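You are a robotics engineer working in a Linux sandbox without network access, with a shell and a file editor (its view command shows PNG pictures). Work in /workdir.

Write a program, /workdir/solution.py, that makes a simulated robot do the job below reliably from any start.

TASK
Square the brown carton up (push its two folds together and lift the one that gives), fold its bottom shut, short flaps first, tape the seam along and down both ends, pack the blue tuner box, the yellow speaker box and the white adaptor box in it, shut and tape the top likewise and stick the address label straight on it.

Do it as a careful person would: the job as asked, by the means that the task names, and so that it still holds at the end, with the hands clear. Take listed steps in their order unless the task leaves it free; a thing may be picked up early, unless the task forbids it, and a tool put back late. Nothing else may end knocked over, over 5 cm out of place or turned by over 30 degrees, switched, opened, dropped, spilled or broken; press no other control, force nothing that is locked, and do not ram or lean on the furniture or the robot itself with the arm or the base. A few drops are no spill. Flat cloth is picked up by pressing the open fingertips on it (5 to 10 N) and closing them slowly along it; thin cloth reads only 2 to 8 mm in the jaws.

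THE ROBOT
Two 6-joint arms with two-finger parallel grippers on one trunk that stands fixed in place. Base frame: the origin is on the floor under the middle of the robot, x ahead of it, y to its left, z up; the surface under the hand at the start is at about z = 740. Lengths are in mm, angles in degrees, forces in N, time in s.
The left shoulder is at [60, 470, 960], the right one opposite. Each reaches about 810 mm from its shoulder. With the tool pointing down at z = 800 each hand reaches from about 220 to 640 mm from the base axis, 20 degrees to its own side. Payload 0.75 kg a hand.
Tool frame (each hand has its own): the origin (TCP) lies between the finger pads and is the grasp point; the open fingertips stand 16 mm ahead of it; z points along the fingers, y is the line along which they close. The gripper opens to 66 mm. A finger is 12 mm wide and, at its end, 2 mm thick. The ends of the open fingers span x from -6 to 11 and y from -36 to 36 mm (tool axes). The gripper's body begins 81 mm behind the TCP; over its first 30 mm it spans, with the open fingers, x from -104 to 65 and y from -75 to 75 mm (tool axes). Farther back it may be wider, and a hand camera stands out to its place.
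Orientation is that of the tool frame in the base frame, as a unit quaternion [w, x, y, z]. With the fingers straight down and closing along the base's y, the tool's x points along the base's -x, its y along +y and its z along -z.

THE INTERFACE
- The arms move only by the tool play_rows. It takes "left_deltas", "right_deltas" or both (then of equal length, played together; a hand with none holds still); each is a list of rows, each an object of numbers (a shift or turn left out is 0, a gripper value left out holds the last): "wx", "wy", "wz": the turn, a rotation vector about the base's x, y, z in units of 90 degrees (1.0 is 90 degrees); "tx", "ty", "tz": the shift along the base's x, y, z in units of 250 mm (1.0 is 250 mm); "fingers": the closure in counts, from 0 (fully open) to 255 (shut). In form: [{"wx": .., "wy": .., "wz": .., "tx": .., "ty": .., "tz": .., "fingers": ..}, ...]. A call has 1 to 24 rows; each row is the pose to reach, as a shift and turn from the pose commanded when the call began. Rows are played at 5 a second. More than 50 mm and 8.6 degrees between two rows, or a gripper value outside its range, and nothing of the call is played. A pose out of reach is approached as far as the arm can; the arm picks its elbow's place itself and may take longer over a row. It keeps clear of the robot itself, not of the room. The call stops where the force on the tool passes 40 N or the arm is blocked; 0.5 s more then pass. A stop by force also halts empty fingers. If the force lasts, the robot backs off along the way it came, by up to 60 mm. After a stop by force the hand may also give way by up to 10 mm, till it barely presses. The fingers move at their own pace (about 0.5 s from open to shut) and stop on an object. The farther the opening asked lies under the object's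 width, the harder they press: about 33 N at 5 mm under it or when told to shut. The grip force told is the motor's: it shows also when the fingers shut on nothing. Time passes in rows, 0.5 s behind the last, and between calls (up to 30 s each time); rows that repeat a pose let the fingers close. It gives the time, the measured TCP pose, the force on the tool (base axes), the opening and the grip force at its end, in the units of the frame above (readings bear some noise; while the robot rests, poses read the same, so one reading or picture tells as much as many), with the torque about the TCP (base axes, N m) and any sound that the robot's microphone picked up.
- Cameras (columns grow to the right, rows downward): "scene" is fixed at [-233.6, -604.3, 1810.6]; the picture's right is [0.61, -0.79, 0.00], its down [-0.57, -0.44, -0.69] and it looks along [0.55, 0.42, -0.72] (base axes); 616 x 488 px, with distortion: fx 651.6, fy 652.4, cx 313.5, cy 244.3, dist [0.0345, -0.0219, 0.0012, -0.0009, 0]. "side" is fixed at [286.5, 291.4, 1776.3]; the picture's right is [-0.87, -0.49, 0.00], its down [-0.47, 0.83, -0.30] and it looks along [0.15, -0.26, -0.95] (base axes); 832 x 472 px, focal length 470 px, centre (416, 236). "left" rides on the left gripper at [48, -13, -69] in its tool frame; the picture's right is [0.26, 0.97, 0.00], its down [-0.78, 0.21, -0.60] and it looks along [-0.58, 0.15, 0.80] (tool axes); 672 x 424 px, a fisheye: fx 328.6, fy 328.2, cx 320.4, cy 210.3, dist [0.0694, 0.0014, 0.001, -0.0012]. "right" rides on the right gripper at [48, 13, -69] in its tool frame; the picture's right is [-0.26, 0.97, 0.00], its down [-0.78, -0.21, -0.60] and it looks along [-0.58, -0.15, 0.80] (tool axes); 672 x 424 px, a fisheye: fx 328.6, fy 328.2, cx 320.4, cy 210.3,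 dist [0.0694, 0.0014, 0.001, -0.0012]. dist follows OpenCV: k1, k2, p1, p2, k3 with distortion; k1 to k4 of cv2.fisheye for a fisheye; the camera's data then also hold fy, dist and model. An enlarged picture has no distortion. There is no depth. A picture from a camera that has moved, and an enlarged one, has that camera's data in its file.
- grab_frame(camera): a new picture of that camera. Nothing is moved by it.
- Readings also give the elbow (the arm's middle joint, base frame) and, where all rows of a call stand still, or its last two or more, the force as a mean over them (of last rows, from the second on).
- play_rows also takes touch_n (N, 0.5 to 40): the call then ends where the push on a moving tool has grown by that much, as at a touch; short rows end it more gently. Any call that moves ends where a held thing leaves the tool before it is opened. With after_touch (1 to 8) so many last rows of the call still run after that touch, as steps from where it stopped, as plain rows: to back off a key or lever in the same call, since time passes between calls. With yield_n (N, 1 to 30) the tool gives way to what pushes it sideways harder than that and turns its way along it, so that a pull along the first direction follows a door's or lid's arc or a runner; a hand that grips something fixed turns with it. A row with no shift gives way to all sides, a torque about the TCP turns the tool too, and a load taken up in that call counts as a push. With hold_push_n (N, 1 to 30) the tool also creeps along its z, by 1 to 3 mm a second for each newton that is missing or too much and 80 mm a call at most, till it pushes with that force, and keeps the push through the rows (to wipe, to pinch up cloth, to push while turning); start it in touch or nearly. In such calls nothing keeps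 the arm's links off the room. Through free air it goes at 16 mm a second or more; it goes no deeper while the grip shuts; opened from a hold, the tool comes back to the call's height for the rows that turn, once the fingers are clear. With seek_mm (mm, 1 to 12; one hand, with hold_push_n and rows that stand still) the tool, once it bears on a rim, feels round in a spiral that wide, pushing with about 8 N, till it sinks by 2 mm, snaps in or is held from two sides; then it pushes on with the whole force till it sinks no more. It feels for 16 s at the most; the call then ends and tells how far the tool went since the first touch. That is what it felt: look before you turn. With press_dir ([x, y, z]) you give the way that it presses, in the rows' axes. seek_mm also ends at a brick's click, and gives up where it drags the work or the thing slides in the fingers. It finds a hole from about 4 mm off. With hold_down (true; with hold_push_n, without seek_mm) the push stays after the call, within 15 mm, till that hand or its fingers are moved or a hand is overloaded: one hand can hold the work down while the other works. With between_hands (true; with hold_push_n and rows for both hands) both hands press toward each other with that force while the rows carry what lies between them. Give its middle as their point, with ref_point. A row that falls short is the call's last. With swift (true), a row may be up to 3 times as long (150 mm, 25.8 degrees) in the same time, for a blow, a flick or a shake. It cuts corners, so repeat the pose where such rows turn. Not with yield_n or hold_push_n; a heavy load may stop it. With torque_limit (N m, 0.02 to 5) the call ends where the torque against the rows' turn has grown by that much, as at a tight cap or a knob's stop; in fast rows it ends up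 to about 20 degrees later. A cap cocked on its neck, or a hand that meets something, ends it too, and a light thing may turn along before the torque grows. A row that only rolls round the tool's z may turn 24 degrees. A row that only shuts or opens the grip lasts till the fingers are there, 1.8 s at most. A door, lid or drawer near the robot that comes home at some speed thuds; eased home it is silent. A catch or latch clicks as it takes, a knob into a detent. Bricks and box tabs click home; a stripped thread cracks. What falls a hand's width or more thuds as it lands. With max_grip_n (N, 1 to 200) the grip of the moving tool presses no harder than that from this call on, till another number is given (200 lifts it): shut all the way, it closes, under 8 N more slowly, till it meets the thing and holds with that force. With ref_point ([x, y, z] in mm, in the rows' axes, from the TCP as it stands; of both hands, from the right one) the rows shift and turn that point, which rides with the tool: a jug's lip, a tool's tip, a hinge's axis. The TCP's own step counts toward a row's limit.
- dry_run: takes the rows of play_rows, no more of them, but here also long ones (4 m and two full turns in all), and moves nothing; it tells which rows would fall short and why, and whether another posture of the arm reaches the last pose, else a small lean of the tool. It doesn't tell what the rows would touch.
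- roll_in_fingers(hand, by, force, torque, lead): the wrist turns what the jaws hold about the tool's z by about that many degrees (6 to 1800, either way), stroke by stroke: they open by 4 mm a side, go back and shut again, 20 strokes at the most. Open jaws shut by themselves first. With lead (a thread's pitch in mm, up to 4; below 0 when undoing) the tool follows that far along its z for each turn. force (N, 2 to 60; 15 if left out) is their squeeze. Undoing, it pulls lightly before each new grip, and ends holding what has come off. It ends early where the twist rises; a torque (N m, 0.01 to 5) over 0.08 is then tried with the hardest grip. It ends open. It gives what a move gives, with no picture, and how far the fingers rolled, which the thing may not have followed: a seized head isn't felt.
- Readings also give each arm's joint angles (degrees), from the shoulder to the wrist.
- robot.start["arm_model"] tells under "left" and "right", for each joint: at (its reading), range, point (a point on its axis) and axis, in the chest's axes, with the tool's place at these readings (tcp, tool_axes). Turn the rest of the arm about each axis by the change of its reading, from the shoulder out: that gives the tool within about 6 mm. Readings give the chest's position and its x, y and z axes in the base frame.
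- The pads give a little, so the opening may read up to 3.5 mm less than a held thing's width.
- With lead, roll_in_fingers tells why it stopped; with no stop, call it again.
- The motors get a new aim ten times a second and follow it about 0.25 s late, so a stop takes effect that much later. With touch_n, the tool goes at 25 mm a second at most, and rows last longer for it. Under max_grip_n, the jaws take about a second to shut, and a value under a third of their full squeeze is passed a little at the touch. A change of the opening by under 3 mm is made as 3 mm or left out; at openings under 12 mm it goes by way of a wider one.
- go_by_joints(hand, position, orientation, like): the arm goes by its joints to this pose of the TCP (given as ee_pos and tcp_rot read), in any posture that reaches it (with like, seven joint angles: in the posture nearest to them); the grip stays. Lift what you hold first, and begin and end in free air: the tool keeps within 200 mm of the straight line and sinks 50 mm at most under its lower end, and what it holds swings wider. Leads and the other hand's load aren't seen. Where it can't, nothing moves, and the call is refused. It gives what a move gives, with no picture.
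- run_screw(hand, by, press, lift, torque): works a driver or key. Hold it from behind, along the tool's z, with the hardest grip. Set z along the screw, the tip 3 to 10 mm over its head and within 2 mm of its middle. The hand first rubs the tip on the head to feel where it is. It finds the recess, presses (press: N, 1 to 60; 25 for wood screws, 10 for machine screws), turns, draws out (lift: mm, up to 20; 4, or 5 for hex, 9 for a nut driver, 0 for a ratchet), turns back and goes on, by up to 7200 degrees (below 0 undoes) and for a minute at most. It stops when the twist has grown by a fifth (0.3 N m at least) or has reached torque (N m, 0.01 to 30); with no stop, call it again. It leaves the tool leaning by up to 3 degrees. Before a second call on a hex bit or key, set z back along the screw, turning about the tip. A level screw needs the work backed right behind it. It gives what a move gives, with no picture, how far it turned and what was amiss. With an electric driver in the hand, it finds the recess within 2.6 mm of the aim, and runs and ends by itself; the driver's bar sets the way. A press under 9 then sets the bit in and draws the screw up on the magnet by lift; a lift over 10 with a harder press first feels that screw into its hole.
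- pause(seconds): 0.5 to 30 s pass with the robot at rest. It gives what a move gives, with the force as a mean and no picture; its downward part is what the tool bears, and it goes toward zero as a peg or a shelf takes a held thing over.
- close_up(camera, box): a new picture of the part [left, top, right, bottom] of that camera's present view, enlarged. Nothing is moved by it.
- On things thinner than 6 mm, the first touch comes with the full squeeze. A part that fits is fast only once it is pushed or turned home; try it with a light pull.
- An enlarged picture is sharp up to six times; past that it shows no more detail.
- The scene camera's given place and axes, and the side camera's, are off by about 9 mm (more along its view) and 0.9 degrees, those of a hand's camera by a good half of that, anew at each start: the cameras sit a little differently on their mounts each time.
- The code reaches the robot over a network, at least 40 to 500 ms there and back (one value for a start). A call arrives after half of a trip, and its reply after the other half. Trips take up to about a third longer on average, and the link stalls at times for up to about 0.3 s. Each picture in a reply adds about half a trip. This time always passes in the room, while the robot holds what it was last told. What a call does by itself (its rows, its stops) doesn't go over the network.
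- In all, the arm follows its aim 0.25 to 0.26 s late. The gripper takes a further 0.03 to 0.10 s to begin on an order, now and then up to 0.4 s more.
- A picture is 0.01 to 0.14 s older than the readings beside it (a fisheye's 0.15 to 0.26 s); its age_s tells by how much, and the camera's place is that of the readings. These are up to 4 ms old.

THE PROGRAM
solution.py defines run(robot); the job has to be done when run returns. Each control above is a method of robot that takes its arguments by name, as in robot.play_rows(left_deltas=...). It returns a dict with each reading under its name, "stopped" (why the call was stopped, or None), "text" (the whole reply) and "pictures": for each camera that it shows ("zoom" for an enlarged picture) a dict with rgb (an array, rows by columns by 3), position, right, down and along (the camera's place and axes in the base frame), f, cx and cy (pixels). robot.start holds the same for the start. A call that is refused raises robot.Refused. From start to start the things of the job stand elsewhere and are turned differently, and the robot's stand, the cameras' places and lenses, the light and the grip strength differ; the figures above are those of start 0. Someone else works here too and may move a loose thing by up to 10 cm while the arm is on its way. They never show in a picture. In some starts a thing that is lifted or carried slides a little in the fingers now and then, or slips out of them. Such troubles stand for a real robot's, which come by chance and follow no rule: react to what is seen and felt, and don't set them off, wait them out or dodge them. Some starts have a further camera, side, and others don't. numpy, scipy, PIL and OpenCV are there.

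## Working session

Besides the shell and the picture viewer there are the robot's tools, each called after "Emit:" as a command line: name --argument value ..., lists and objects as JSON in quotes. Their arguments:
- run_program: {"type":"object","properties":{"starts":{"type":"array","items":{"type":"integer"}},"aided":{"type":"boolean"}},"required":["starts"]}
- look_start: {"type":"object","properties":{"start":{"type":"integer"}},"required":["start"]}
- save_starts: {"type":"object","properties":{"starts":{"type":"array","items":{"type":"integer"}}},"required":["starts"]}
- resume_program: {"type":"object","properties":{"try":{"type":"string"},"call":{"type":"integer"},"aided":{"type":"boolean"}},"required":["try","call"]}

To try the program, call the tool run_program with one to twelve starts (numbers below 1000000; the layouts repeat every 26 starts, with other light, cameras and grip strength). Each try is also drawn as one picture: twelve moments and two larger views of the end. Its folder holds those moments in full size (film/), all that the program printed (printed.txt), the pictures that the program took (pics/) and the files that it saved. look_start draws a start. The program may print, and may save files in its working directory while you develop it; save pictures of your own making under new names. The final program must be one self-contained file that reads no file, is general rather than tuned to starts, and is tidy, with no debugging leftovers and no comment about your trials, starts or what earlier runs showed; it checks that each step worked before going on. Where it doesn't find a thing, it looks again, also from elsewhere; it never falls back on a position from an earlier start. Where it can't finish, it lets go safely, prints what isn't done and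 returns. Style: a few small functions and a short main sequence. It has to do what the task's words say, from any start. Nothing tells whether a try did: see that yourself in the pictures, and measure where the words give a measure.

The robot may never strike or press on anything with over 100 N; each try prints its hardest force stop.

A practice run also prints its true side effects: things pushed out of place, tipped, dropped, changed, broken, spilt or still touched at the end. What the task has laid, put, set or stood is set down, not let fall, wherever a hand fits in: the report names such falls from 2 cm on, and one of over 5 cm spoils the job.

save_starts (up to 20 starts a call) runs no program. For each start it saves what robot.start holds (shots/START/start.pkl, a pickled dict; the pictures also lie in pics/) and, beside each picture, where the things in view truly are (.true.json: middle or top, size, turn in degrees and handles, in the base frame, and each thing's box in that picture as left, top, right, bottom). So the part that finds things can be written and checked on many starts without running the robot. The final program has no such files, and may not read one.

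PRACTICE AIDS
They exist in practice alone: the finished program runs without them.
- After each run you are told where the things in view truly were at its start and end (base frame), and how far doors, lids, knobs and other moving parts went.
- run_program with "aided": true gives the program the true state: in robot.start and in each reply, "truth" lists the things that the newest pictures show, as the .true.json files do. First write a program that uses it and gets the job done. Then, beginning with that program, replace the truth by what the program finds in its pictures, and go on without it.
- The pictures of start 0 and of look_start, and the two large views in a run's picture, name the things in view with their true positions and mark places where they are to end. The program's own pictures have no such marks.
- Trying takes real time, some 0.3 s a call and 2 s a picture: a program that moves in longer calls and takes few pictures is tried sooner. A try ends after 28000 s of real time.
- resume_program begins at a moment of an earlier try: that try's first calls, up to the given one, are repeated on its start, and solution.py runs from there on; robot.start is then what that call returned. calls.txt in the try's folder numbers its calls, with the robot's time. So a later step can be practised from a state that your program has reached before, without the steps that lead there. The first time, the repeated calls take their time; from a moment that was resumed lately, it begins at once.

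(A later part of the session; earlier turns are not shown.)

View /tmp/m.png

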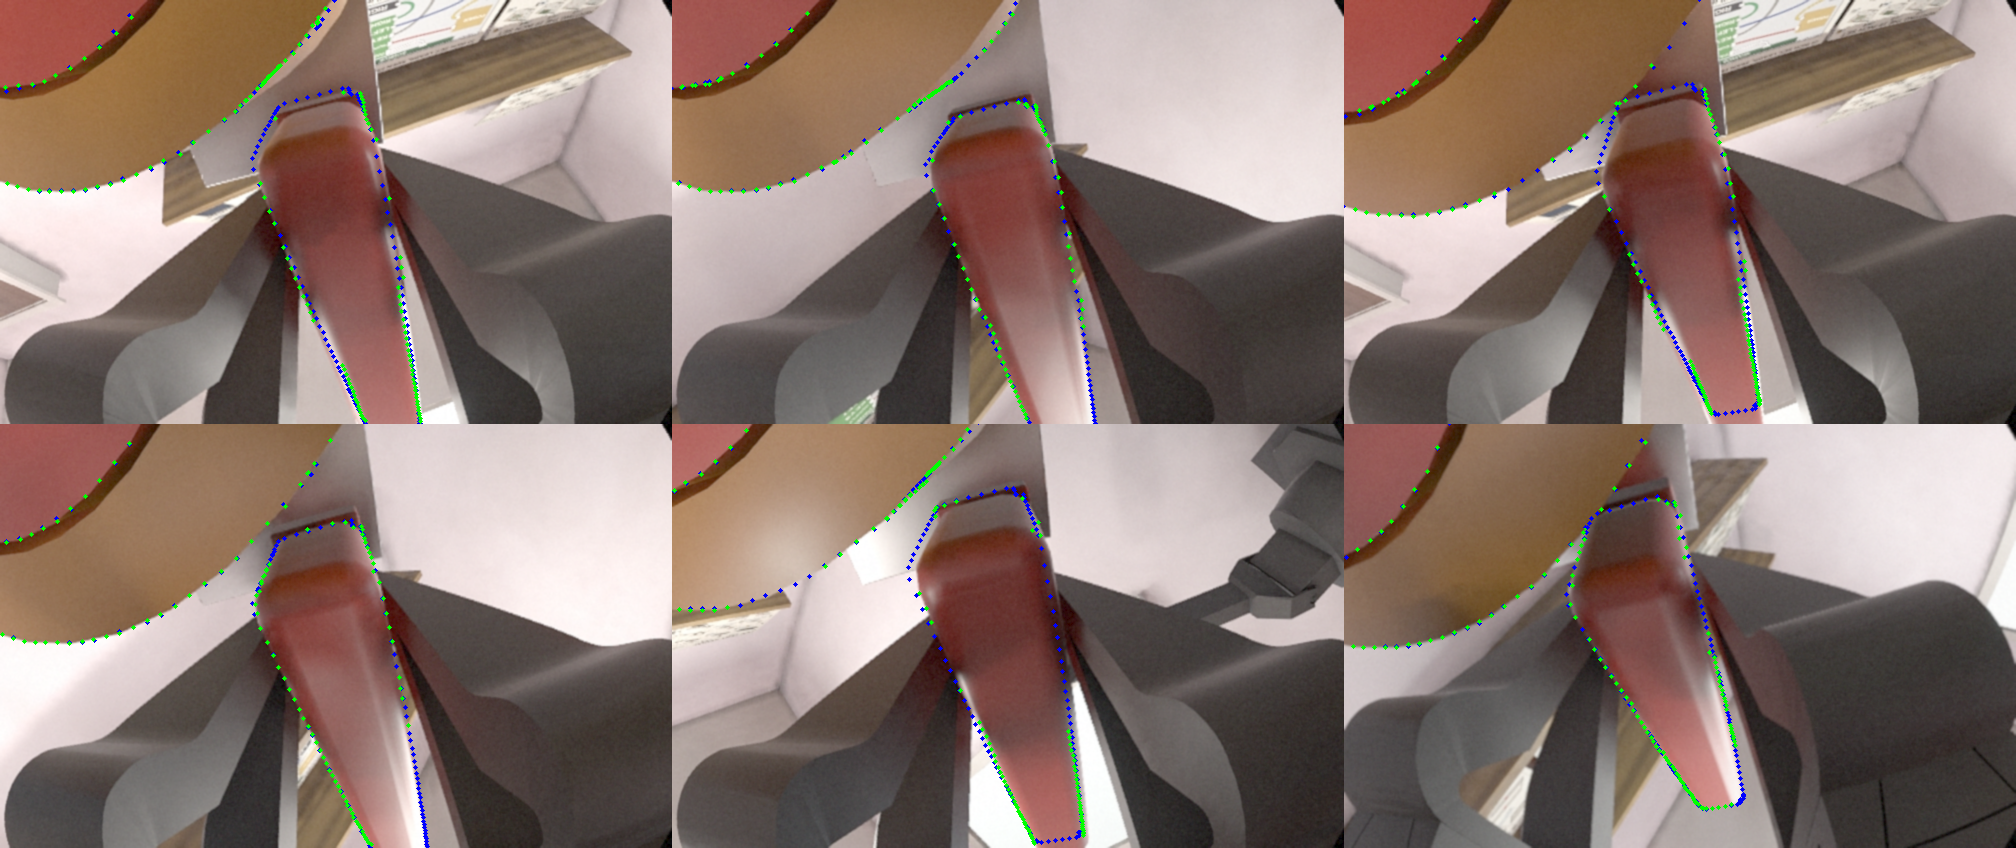

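```bash
cd /workdir; wc -l p/*.py t/*
```

```text
   158 p/a_geo.py
   187 p/b_arm.py
   163 p/c_see.py
   155 p/d_things.py
   168 p/e_bot.py
   225 p/f_carton.py
   197 p/g_flaps.py
   144 p/h_tape.py
    90 p/i_pack.py
    11 t/build.py
    24 t/cal2.py
    30 t/col.py
     8 t/ed.py
   112 t/fake.py
    28 t/gunfit.py
    13 t/guntest.py
    18 t/gunview.py
    29 t/h54.py
   198 t/hook.py
    19 t/load.py
     3 t/log.sh
    18 t/tapelog.sh
    17 t/th.py
    23 t/x1.py
     8 t/x2.py
  2046 total
```

```bash
cd /workdir; cat p/h_tape.py
```

```text
from g_flaps import *


# ---------------------------------------------------------------- taping

ROLLER = shift(139, -52, 2.5)
GUN_GRIP = hand([-45, -17, -21], 0, 0, 180)
HEAD_DOWN = pose(NONE, np.column_stack([-Z, -Y, -X]))
GUN_MASS = 0.37
SKEWS = 0, -5, 5, -9, 9


def take_gun(bot):
    """Takes the gun from above by its handle, near the roll. It then hangs head down;
    tipping the hand back levels it in the fingers, till the camera sees the handle's butt."""
    right, gun = bot.right, bot.gun
    bot.find(gun, [right], offsets=CLOSE, enough=0.35)
    pick = easiest((gun.frame @ GUN_GRIP @ rz(skew) for skew in SKEWS), lambda T: right.ease([up(T, 300), T]), 2)
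    bot.travel(right, up(pick, 90), pick, gap=52)
    bot.move(right.to(up(pick, 45)), mm=20, free=True)
    bot.move(right.to(pick), mm=10, rest=1)
    bot.grip([right], 0, max_grip_n=200)
    check(20 < right.gap < 36, 'the gun is not in the fingers')
    right.take(gun, inv(GUN_GRIP), GUN_MASS)
    bot.move(right.to(up(pick, 30)), mm=8)
    bot.move(right.to(up(pick, 300)), mm=14)
    bot.move(right.to(poised(75)), deg=5, free=True)
    bot.bend_over(right, deg=4)
    for bend in range(-48, -90, -7):
        bot.move(right.to(poised(bend)), deg=4, rest=2)
        if bot.look(right).like(RED)[-25].sum() < 8:
            break
    bot.move(right.to(poised(-20)), deg=4, free=True)
    right.grasp = about(12 * Z, ry(8)) @ shift(4) @ right.grasp
    see_gun_in_hand(bot)


def see_gun_in_hand(bot):
    """The gun slides and pivots between the fingertips; the hand's camera shows how it sits now."""
    right = bot.right
    check(right.gap > 15, 'the gun has slipped out')
    view = bot.look(right)
    view.clear[2:-2, 2:-2] = 1
    likes = [view.like(colour) for colour in (RED, GLOSSY_TAPE, RED)]

    def grasp(x):
        return about(12 * Z, twist(x)) @ right.grasp

    def model(x):
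        return [put(inv(right.mount) @ grasp(x), part) for part in (HUB, ROLL, BUTT)]
    fits = [fit([view] * 3, likes, model, (8, 0.5, 2, 0.2, 6, 0.2), (30, 18, 9, 5, 3), np.array([slide, 0, 0, 0, droop, 0.0]), 2)
            for slide in (0, 10) for droop in (-7, 0, 7)]
    x, found = max(fits, key=lambda each: each[1])
    if found > 0.35:
        right.grasp = grasp(x)
    right.tip = put(right.grasp, ROLLER[:3, 3])


def rolling(bot, along, height, slope, wrung=0.0):
    """The hand's pose that puts the roller here over the seam, the handle at this slope, and wrings it against the grip."""
    frame = bot.carton.frame
    T = frame @ shift(0, along, TOP + height) @ rx(slope - 90) @ HEAD_DOWN @ inv(bot.right.grasp @ ROLLER)
    return moved(T, np.r_[NONE, wrung * frame[:3, 0]])


def roll(bot, *stations, push=None, **options):
    force = None if push is None else push[0] * bot.carton.frame[:3, 1] + push[1] * Z
    bot.move(bot.right.to(*(rolling(bot, *station) for station in stations), push=force), **options)


def tape_first_end(bot):
    """Up the end wall and over its edge."""
    bot.travel(bot.right, *(rolling(bot, *s) for s in ((-175, 80, 90), (-155, -40, 94), (0, 16, 90), (137, 4, 40), (135, -44, 40, -14))), bend=-1, deg=4)
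    see_gun_in_hand(bot)
    roll(bot, (-165, -26, 94), (-150, -40, 94), mm=10, deg=4, free=True)
    roll(bot, (-137, -40, 94, 3), push=(4, 0), mm=6)
    roll(bot, (-137, -40, 94, 15), push=(5.5, 0), deg=3, rest=1)
    roll(bot, (-137, -8, 94, 19), push=(6, 1), mm=6, rest=1)
    roll(bot, (-139, -8, 92), push=(0.5, 0), deg=4)
    roll(bot, (-138, 10, 90), (-127, 22, 90), push=(0, 0), mm=5)
    roll(bot, (-118, 20, 90), (-113, 15, 90), push=(1, -4), mm=4)
    roll(bot, (-110, 15, 90), (-95, 15, 90), push=(1.5, -9), mm=3)


def pinning(frame, height):
    """The shut left fingers on the back flap, out of the gun's way."""
    return frame @ hand([64, 20, TOP + height], 204, 55)


def tape_top(bot):
    """Along the seam; halfway the tape holds the flaps, and the left hand moves aside to hold the carton."""
    frame, left = bot.carton.frame, bot.left
    roll(bot, (-10, 15, 90), mm=10)
    see_gun_in_hand(bot)
    bot.move(left.to(holding(frame, 15), holding(frame, 45, 110), push=NONE), mm=12)
    bot.travel(left, pinning(frame, 40), pinning(frame, 0), gap=0)
    bot.move(left.to(pinning(frame, 0), push=-14 * Z), mm=8)
    roll(bot, (90, 15, 90), (115, 15, 86), mm=8)


def tape_last_end(bot):
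    """Over the edge, down the end wall, and the blade tipped into the tape."""
    roll(bot, (126, 18, 82), (142, 14, 76), push=(0, 0), mm=4)
    roll(bot, (143, 6, 55), (141, -10, 40), mm=6, deg=4, rest=1)
    see_gun_in_hand(bot)
    roll(bot, (137, -12, 38), (136, -12, 38, -3), push=(-3, 0), mm=3, deg=2)
    roll(bot, (135, -10, 38, -13), push=(-5.5, 0), deg=2, rest=1)
    roll(bot, (135, -38, 38, -17), push=(-6, 0), mm=6, rest=1)
    roll(bot, (134, -38, 48, -14), (136, -38, 58, -12), mm=6, deg=2)
    roll(bot, (142, -36, 52), push=(0, 0), deg=3)
    roll(bot, (162, -32, 50), mm=8)


def lay_gun(bot):
    """Back on its place: head first, and then the handle down in an arc about the head."""
    right, gun = bot.right, bot.gun
    right.tip = TIP * Z
    bot.move(right.to(up(right.goal(), 85)), mm=12)
    bot.move(right.to(moved(right.goal(), np.r_[0, 0, 100, -30 * bot.carton.frame[:3, 1]])), mm=20, deg=4)
    bot.move(right.to(poised(-20)), mm=25, free=True)
    bot.travel(right, poised(75), deg=5)
    right.grasp = about(12 * Z, ry(-45)) @ right.grasp
    spots = [put(about([153, -17, -29], ry(angle)), GUN_GRIP[:3, 3]) - TIP * Z for angle in (48, 40, 30, 20, 10, 0)]
    arc = easiest(([gun.frame @ hand(spot, skew, 0, 180) for spot in spots] for skew in SKEWS), lambda arc: right.ease([up(arc[0], 120), *arc]), 2)
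    bot.travel(right, up(arc[0], 120), *arc, mm=25)
    bot.move(right.to(up(arc[0], 30)), mm=15, free=True)
    bot.move(right.to(*arc), mm=8)
    bot.grip([right], 52)
    right.take(None)
    bot.move(right.to(up(arc[-1], 100)), mm=20)


def tape(bot):
    if not bot.left.push.any():
        hold_shut(bot)
    take_gun(bot)
    bot.heard = []
    tape_first_end(bot)
    tape_top(bot)
    tape_last_end(bot)
    bot.move(bot.left.to(pinning(bot.carton.frame, 40), push=NONE), mm=10)
    bot.travel(bot.left, PARK, gap=OPEN)
    lay_gun(bot)
    see_carton(bot, upper=88)
```

```bash
cd /workdir; cat p/a_geo.py p/b_arm.py
```

```text
"""Squares up a flat carton, shuts and tapes its bottom, packs three boxes, shuts and tapes its top and labels it.

Lengths are in mm, angles in degrees, forces in N. Poses and frames are 4 x 4 matrices in the base frame.
A solid is an array of blocks, a block is its eight corners.
"""
import copy
import itertools
import re

import cv2
import numpy as np
from scipy.optimize import least_squares
from scipy.spatial.transform import Rotation


class Trouble(Exception):
    """A step did not go as it should."""


def check(worked, complaint):
    if not worked:
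        raise Trouble(complaint)


# ---------------------------------------------------------------- geometry

X, Y, Z = np.eye(3)
NONE = np.zeros(3)
TIP = 17.0
CUBE = np.array(list(itertools.product((-0.5, 0.5), repeat=3)))
inv = np.linalg.inv
norm = np.linalg.norm


def cos(angle):
    return np.cos(np.radians(angle))


def sin(angle):
    return np.sin(np.radians(angle))


def bearing(x, y):
    return np.degrees(np.arctan2(y, x))


def wrap(angle, period=360):
    return (angle + period / 2) % period - period / 2


def unit(v):
    return np.asarray(v, float) / norm(v)


def pose(place, axes=np.eye(3)):
    T = np.eye(4)
    T[:3, :3], T[:3, 3] = axes, place
    return T


def shift(x=0.0, y=0.0, z=0.0):
    return pose([x, y, z])


def rx(angle):
    c, s = cos(angle), sin(angle)
    return np.array([[1, 0, 0, 0], [0, c, -s, 0], [0, s, c, 0], [0, 0, 0, 1]])


def ry(angle):
    c, s = cos(angle), sin(angle)
    return np.array([[c, 0, s, 0], [0, 1, 0, 0], [-s, 0, c, 0], [0, 0, 0, 1]])


def rz(angle):
    c, s = cos(angle), sin(angle)
    return np.array([[c, -s, 0, 0], [s, c, 0, 0], [0, 0, 1, 0], [0, 0, 0, 1]])


def level(x, y, z, yaw=0.0):
    return shift(x, y, z) @ rz(yaw)


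def yaw_of(T):
    """The turn about the vertical of a frame whose y lies level."""
    return bearing(T[1, 1], -T[0, 1])


def put(T, points):
    return np.asarray(points, float) @ T[:3, :3].T + T[:3, 3]


def up(T, height):
    return shift(z=height) @ T


def back(T, distance):
    return T @ shift(z=-distance)


def about(point, turn):
    return pose(point) @ turn @ pose(-np.asarray(point, float))


def twist(step):
    """A shift and a rotation vector as a matrix."""
    return pose(step[:3], Rotation.from_rotvec(np.radians(step[3:6])).as_matrix())


def between(A, B):
    """The shift and the rotation vector, in base axes, that lead from one pose to another."""
    return np.r_[B[:3, 3] - A[:3, 3], np.degrees(Rotation.from_matrix(B[:3, :3] @ A[:3, :3].T).as_rotvec())]


def moved(T, step):
    return pose(T[:3, 3] + step[:3], twist(step)[:3, :3] @ T[:3, :3])


def blend(A, B, share):
    return moved(A, share * between(A, B))


def apart(A, B):
    step = between(A, B)
    return norm(step[:3]), norm(step[3:])


def hand(tip, heading=0.0, lean=0.0, roll=0.0):
    """The tool pose with the fingertips at `tip`, pointing down but for `lean` toward `heading`.
    Without roll the fingers close across the heading and the camera trails."""
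    return pose(tip) @ rz(heading) @ ry(180 - lean) @ rz(roll) @ shift(z=-TIP)


def block(centre, size):
    return CUBE * size + centre


def planes(solid):
    """Outward normals and offsets of the blocks' faces."""
    a, b, c = (solid[:, corners] for corners in ([0, 4, 0, 2, 0, 1], [1, 5, 1, 3, 2, 3], [2, 6, 4, 6, 4, 5]))
    normals = np.cross(b - a, c - a)
    normals *= np.sign((normals * (a - solid.mean(1, keepdims=True))).sum(2, keepdims=True)) / norm(normals, axis=2, keepdims=True)
    return normals, (normals * a).sum(2, keepdims=True)


def distance(points, solid):
    """How far at least each point is from the nearest block."""
    normals, offsets = planes(solid)
    return (normals @ points.T - offsets).max(1).min(0)


def first_hit(rays, solid):
    """How far, in its own length, each ray from the origin gets before it meets a block."""
    normals, offsets = planes(solid)
    rate = normals @ rays.T + 1e-12
    reach = offsets / rate
    enter, leave = np.where(rate < 0, reach, 0).max(1), np.where(rate > 0, reach, np.inf).min(1)
    return np.where(enter < leave, enter, np.inf).min(0)
from a_geo import *


# ---------------------------------------------------------------- one arm

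LIMITS = np.array([[-174, -103, 3, -174, -104, -174], [174, 69, 177, 174, 125, 174]], float)
UPPER_ARM, FOREARM, HAND = np.array([59.6, 0, 300]), 300.0, 199.8
PARK = np.array([0, -20, 105, 0, 80, 0.0])
OPEN = 66.0
SAG = np.array([0, 0.173, 0.09, 0.40, 0.186, 0])
STICTION = np.array([0.153, 0.443, 0.45, 0.12, 0.21, 0.146])
STIFFNESS = np.array([135, 320, 330, 140, 300, 20])
HAND_BALLS = np.array([[0, 52, -85, 28], [0, -52, -85, 28], [0, 0, -85, 28], [0, 0, -120, 32], [-82, 0, -118, 40],
                       [50, 0, -76, 24], [0, 0, -165, 42], [0, 0, -205, 45]], float)

HAND_CORNERS = np.array([[0, 76, -100], [0, -76, -100], [-110, 0, -92], [-110, 0, -145]], float)


class Arm:
    """Kinematics of one arm, and the command that takes its soft joints where they are wanted.
    Joint angles are the true ones: the readings plus the offsets that the survey finds."""

    def __init__(self, name, start):
        self.name, self.side = name, 1 if name == 'left' else -1
        self.shoulder = np.array([60, 470 * self.side, 960.0])
        self.offset = np.zeros(6)
        self.take(None)
        self.read(start)
        self.give_in()
        self.command = self.aim(self.q)
        self.mount = self.given_mount = inv(self.fk(self.q)) @ camera_pose(start['pictures'][name])
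        self.cast, self.past_fingers = NONE, np.float32(1)

    def read(self, reply):
        self.reading = np.delete(np.array(reply[self.name + '_joint angles'], float), 2)
        self.gap = reply[self.name + '_finger_gap']

    def take(self, thing, grasp=None, weight=0.0):
        """Notes what the hand holds, that thing's frame in the tool, and its mass."""
        self.holds, self.grasp, self.load, self.tip = thing, grasp, weight, TIP * Z

    def give_in(self):
        """After a stop the robot holds the arm where it has got to."""
        self.q = self.reading + self.offset
        self.command = self.fk(self.reading)
        self.drag, self.push, self.checks = np.zeros(6), NONE, 0

    def chain(self, q):
        """A point on each joint's axis, the axes and the tool pose."""
        m = -self.side
        waist = pose(self.shoulder) @ rz(m * q[0])
        elbow = waist @ ry(q[1]) @ pose(UPPER_ARM) @ ry(q[2] - 90)
        wrist = elbow @ shift(FOREARM) @ rx(m * q[3])
        flange = wrist @ ry(q[4])
        frames = np.array([waist, waist, elbow, wrist, wrist, flange])
        axes = frames[range(6), :3, [2, 1, 1, 0, 1, 0]] * np.array([[m], [1], [1], [m], [1], [m]])
        return frames[:, :3, 3], axes, flange @ rx(m * q[5]) @ shift(HAND) @ ry(90)

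    def fk(self, q):
        return self.chain(q)[2]

    def ik(self, T, near):
        """The joint angles for a tool pose that lie nearest to `near`; None if it is out of reach."""
        m, upper, bend = -self.side, norm(UPPER_ARM), bearing(UPPER_ARM[2], UPPER_ARM[0])
        w = T[:3, 3] - HAND * T[:3, 2] - self.shoulder
        d = norm(w)
        if not 60 < d < upper + FOREARM - 0.5:
            return None
        waist = bearing(w[0], w[1])
        lift = bearing(w[2], norm(w[:2])) - np.degrees(np.arccos((upper ** 2 + d * d - FOREARM ** 2) / (2 * upper * d))) - bend
        elbow = np.degrees(np.arccos((d * d - upper ** 2 - FOREARM ** 2) / (2 * upper * FOREARM))) + bend
        W = (rz(waist) @ ry(lift + elbow - 90)).T[:3, :3] @ (T @ ry(-90))[:3, :3]
        options = np.array([[m * waist, lift, elbow, m * bearing(-s * W[2, 0], s * W[1, 0]),
                             s * bearing(W[0, 0], norm(W[0, 1:])), m * bearing(s * W[0, 2], s * W[0, 1])] for s in (1, -1)])
        options = near + wrap(options - near)
        return options[np.abs(options - near).sum(1).argmin()]

    def line(self, q, goal, rows):
        """Joint angles along a straight line to a pose, or along a line in joint space; None if a limit is met."""
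        if goal.ndim == 1:
            return list(np.linspace(q, goal, rows + 1)[1:])
        start, path = self.fk(q), []
        for i in range(rows):
            q = self.ik(blend(start, goal, (i + 1) / rows), q)
            if q is None or (q < LIMITS[0]).any() or (q > LIMITS[1]).any():
                return None
            path.append(q)
        return path

    def follow(self, poses, bend=1):
        """Joint angles at short steps through these poses, the wrist bent this way all along; None if there are none."""
        start = self.ik(poses[0], np.array([0, 0, 90, 0, 90, 0.0]))
        if start is None:
            return None
        if start[4] * bend < 0:
            start = start * [1, 1, 1, 1, -1, 1] + [0, 0, 0, 180, 0, 180]
        path = [wrap(start)]
        for T in poses:
            far, angle = apart(self.fk(path[-1]), T)
            line = self.line(path[-1], T, int(max(far / 40, angle / 10)) + 1)
            if line is None or min(q[4] * bend for q in line) < 6:
                return None
            path += line

    def ease(self, poses, bend=1):
        """By about how many degrees the joints keep off their limits, a straight wrist and a straight elbow along
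        these poses, and by how many mm the hand keeps off the platform that the robot stands on."""
        path = self.follow(poses, bend)
        if path is None:
            return -np.inf
        corners = np.concatenate([put(self.fk(q - self.offset), HAND_CORNERS) for q in path])
        return min((path - LIMITS[0]).min(), (LIMITS[1] - path).min(), (path[:, 4] * bend).min() - 6, path[:, 2].min() - 22,
                   np.maximum(corners[:, 0] - 186, corners[:, 2] - 838).min())

    def torques(self, q):
        """What the arm's weight, its load and the wanted push put on each joint, in N m."""
        points, axes, tool = self.chain(q)

        def of(place, force):
            return (axes * np.cross(place - points, force)).sum(1) / 1000
        down = -9.81 * Z
        weight = (of(0.25 * points[1] + 0.75 * points[2], 0.79 * down) * [1, 1, 0, 0, 0, 0]
                  + of(0.38 * points[2] + 0.62 * points[3], 0.73 * down) * [1, 1, 1, 0, 0, 0] + of(put(tool, -75 * Z), 0.955 * down))
        return weight, of(tool[:3, 3], self.load * down), of(put(tool, self.tip), self.push)

    def aim(self, q):
        """The pose to command so that the joints come to rest at q."""
        weight, load, push = self.torques(q)
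        friction = (STICTION + [0, 0.087 * abs(weight[1] + load[1]), 0, 0, 0, 0]) * self.drag
        return self.fk(q - self.offset - SAG * weight + friction + np.degrees((push - load) / STIFFNESS))

    def rows(self, path, pushes, gap):
        """The rows for one call along these joint angles."""
        origin, rows = self.command, []
        for q, self.push in zip(path, pushes):
            self.drag, self.q = np.clip(self.drag + (q - self.q) / 0.15, -1, 1), q
            goal = self.aim(q)
            far, angle = apart(self.command, goal)
            self.command = blend(self.command, goal, 1 / max(1, far / 49.5, angle / 8.5))
            step = between(origin, self.command) / [250, 250, 250, 90, 90, 90]
            rows.append(dict(zip(('tx', 'ty', 'tz', 'wx', 'wy', 'wz'), step.tolist())))
            if gap is not None:
                rows[-1]['fingers'] = round(255 * (1 - gap / OPEN))
        return rows

    def check_command(self):
        """In free air, what the arm misses its goal by is mostly an error in the command that it is thought to hold."""
        self.checks += 1
        self.command = moved(self.command, between(self.fk(self.q - self.offset), self.fk(self.reading)) * max(1 / self.checks, 0.25))

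    def at(self):
        return self.fk(self.reading + self.offset)

    def goal(self):
        return self.fk(self.q)

    def balls(self, q):
        """Spheres (x, y, z, radius) that cover the forearm, the hand and what it holds."""
        points, _, tool = self.chain(q)
        fingers = [[0, s * (self.gap / 2 + y), z, r] for s in (1, -1) for y, z, r in ((1, 11, 7), (7, -12, 15), (13, -45, 27))]
        local = np.vstack([fingers, HAND_BALLS])
        if self.holds:
            local = np.vstack([local, np.c_[put(self.grasp, self.holds.balls[:, :3]), self.holds.balls[:, 3]]])
        forearm = np.linspace(points[2], points[3], 6)[:-1]
        return np.vstack([np.c_[put(tool, local[:, :3]), local[:, 3]], np.c_[forearm, [45] * 5]])

    def to(self, *goals, gap=None, push=None):
        """An order for Bot.move: poses or joint angles to pass, the fingers' gap, and the force to end with."""
        return self, goals, gap, push


def easiest(plans, ease, enough=12):
    """The first of these plans that is easy enough, else the easiest."""
    best, chosen = -np.inf, None
    for plan in plans:
        if ease(plan) > best:
            best, chosen = ease(plan), plan
        if best >= enough:
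            break
    check(chosen is not None, 'a pose is out of reach')
    return chosen


def camera_pose(picture):
    u, _, v = np.linalg.svd(np.column_stack([picture['right'], picture['down'], picture['along']]))
    return pose(picture['position'], u @ v)
```

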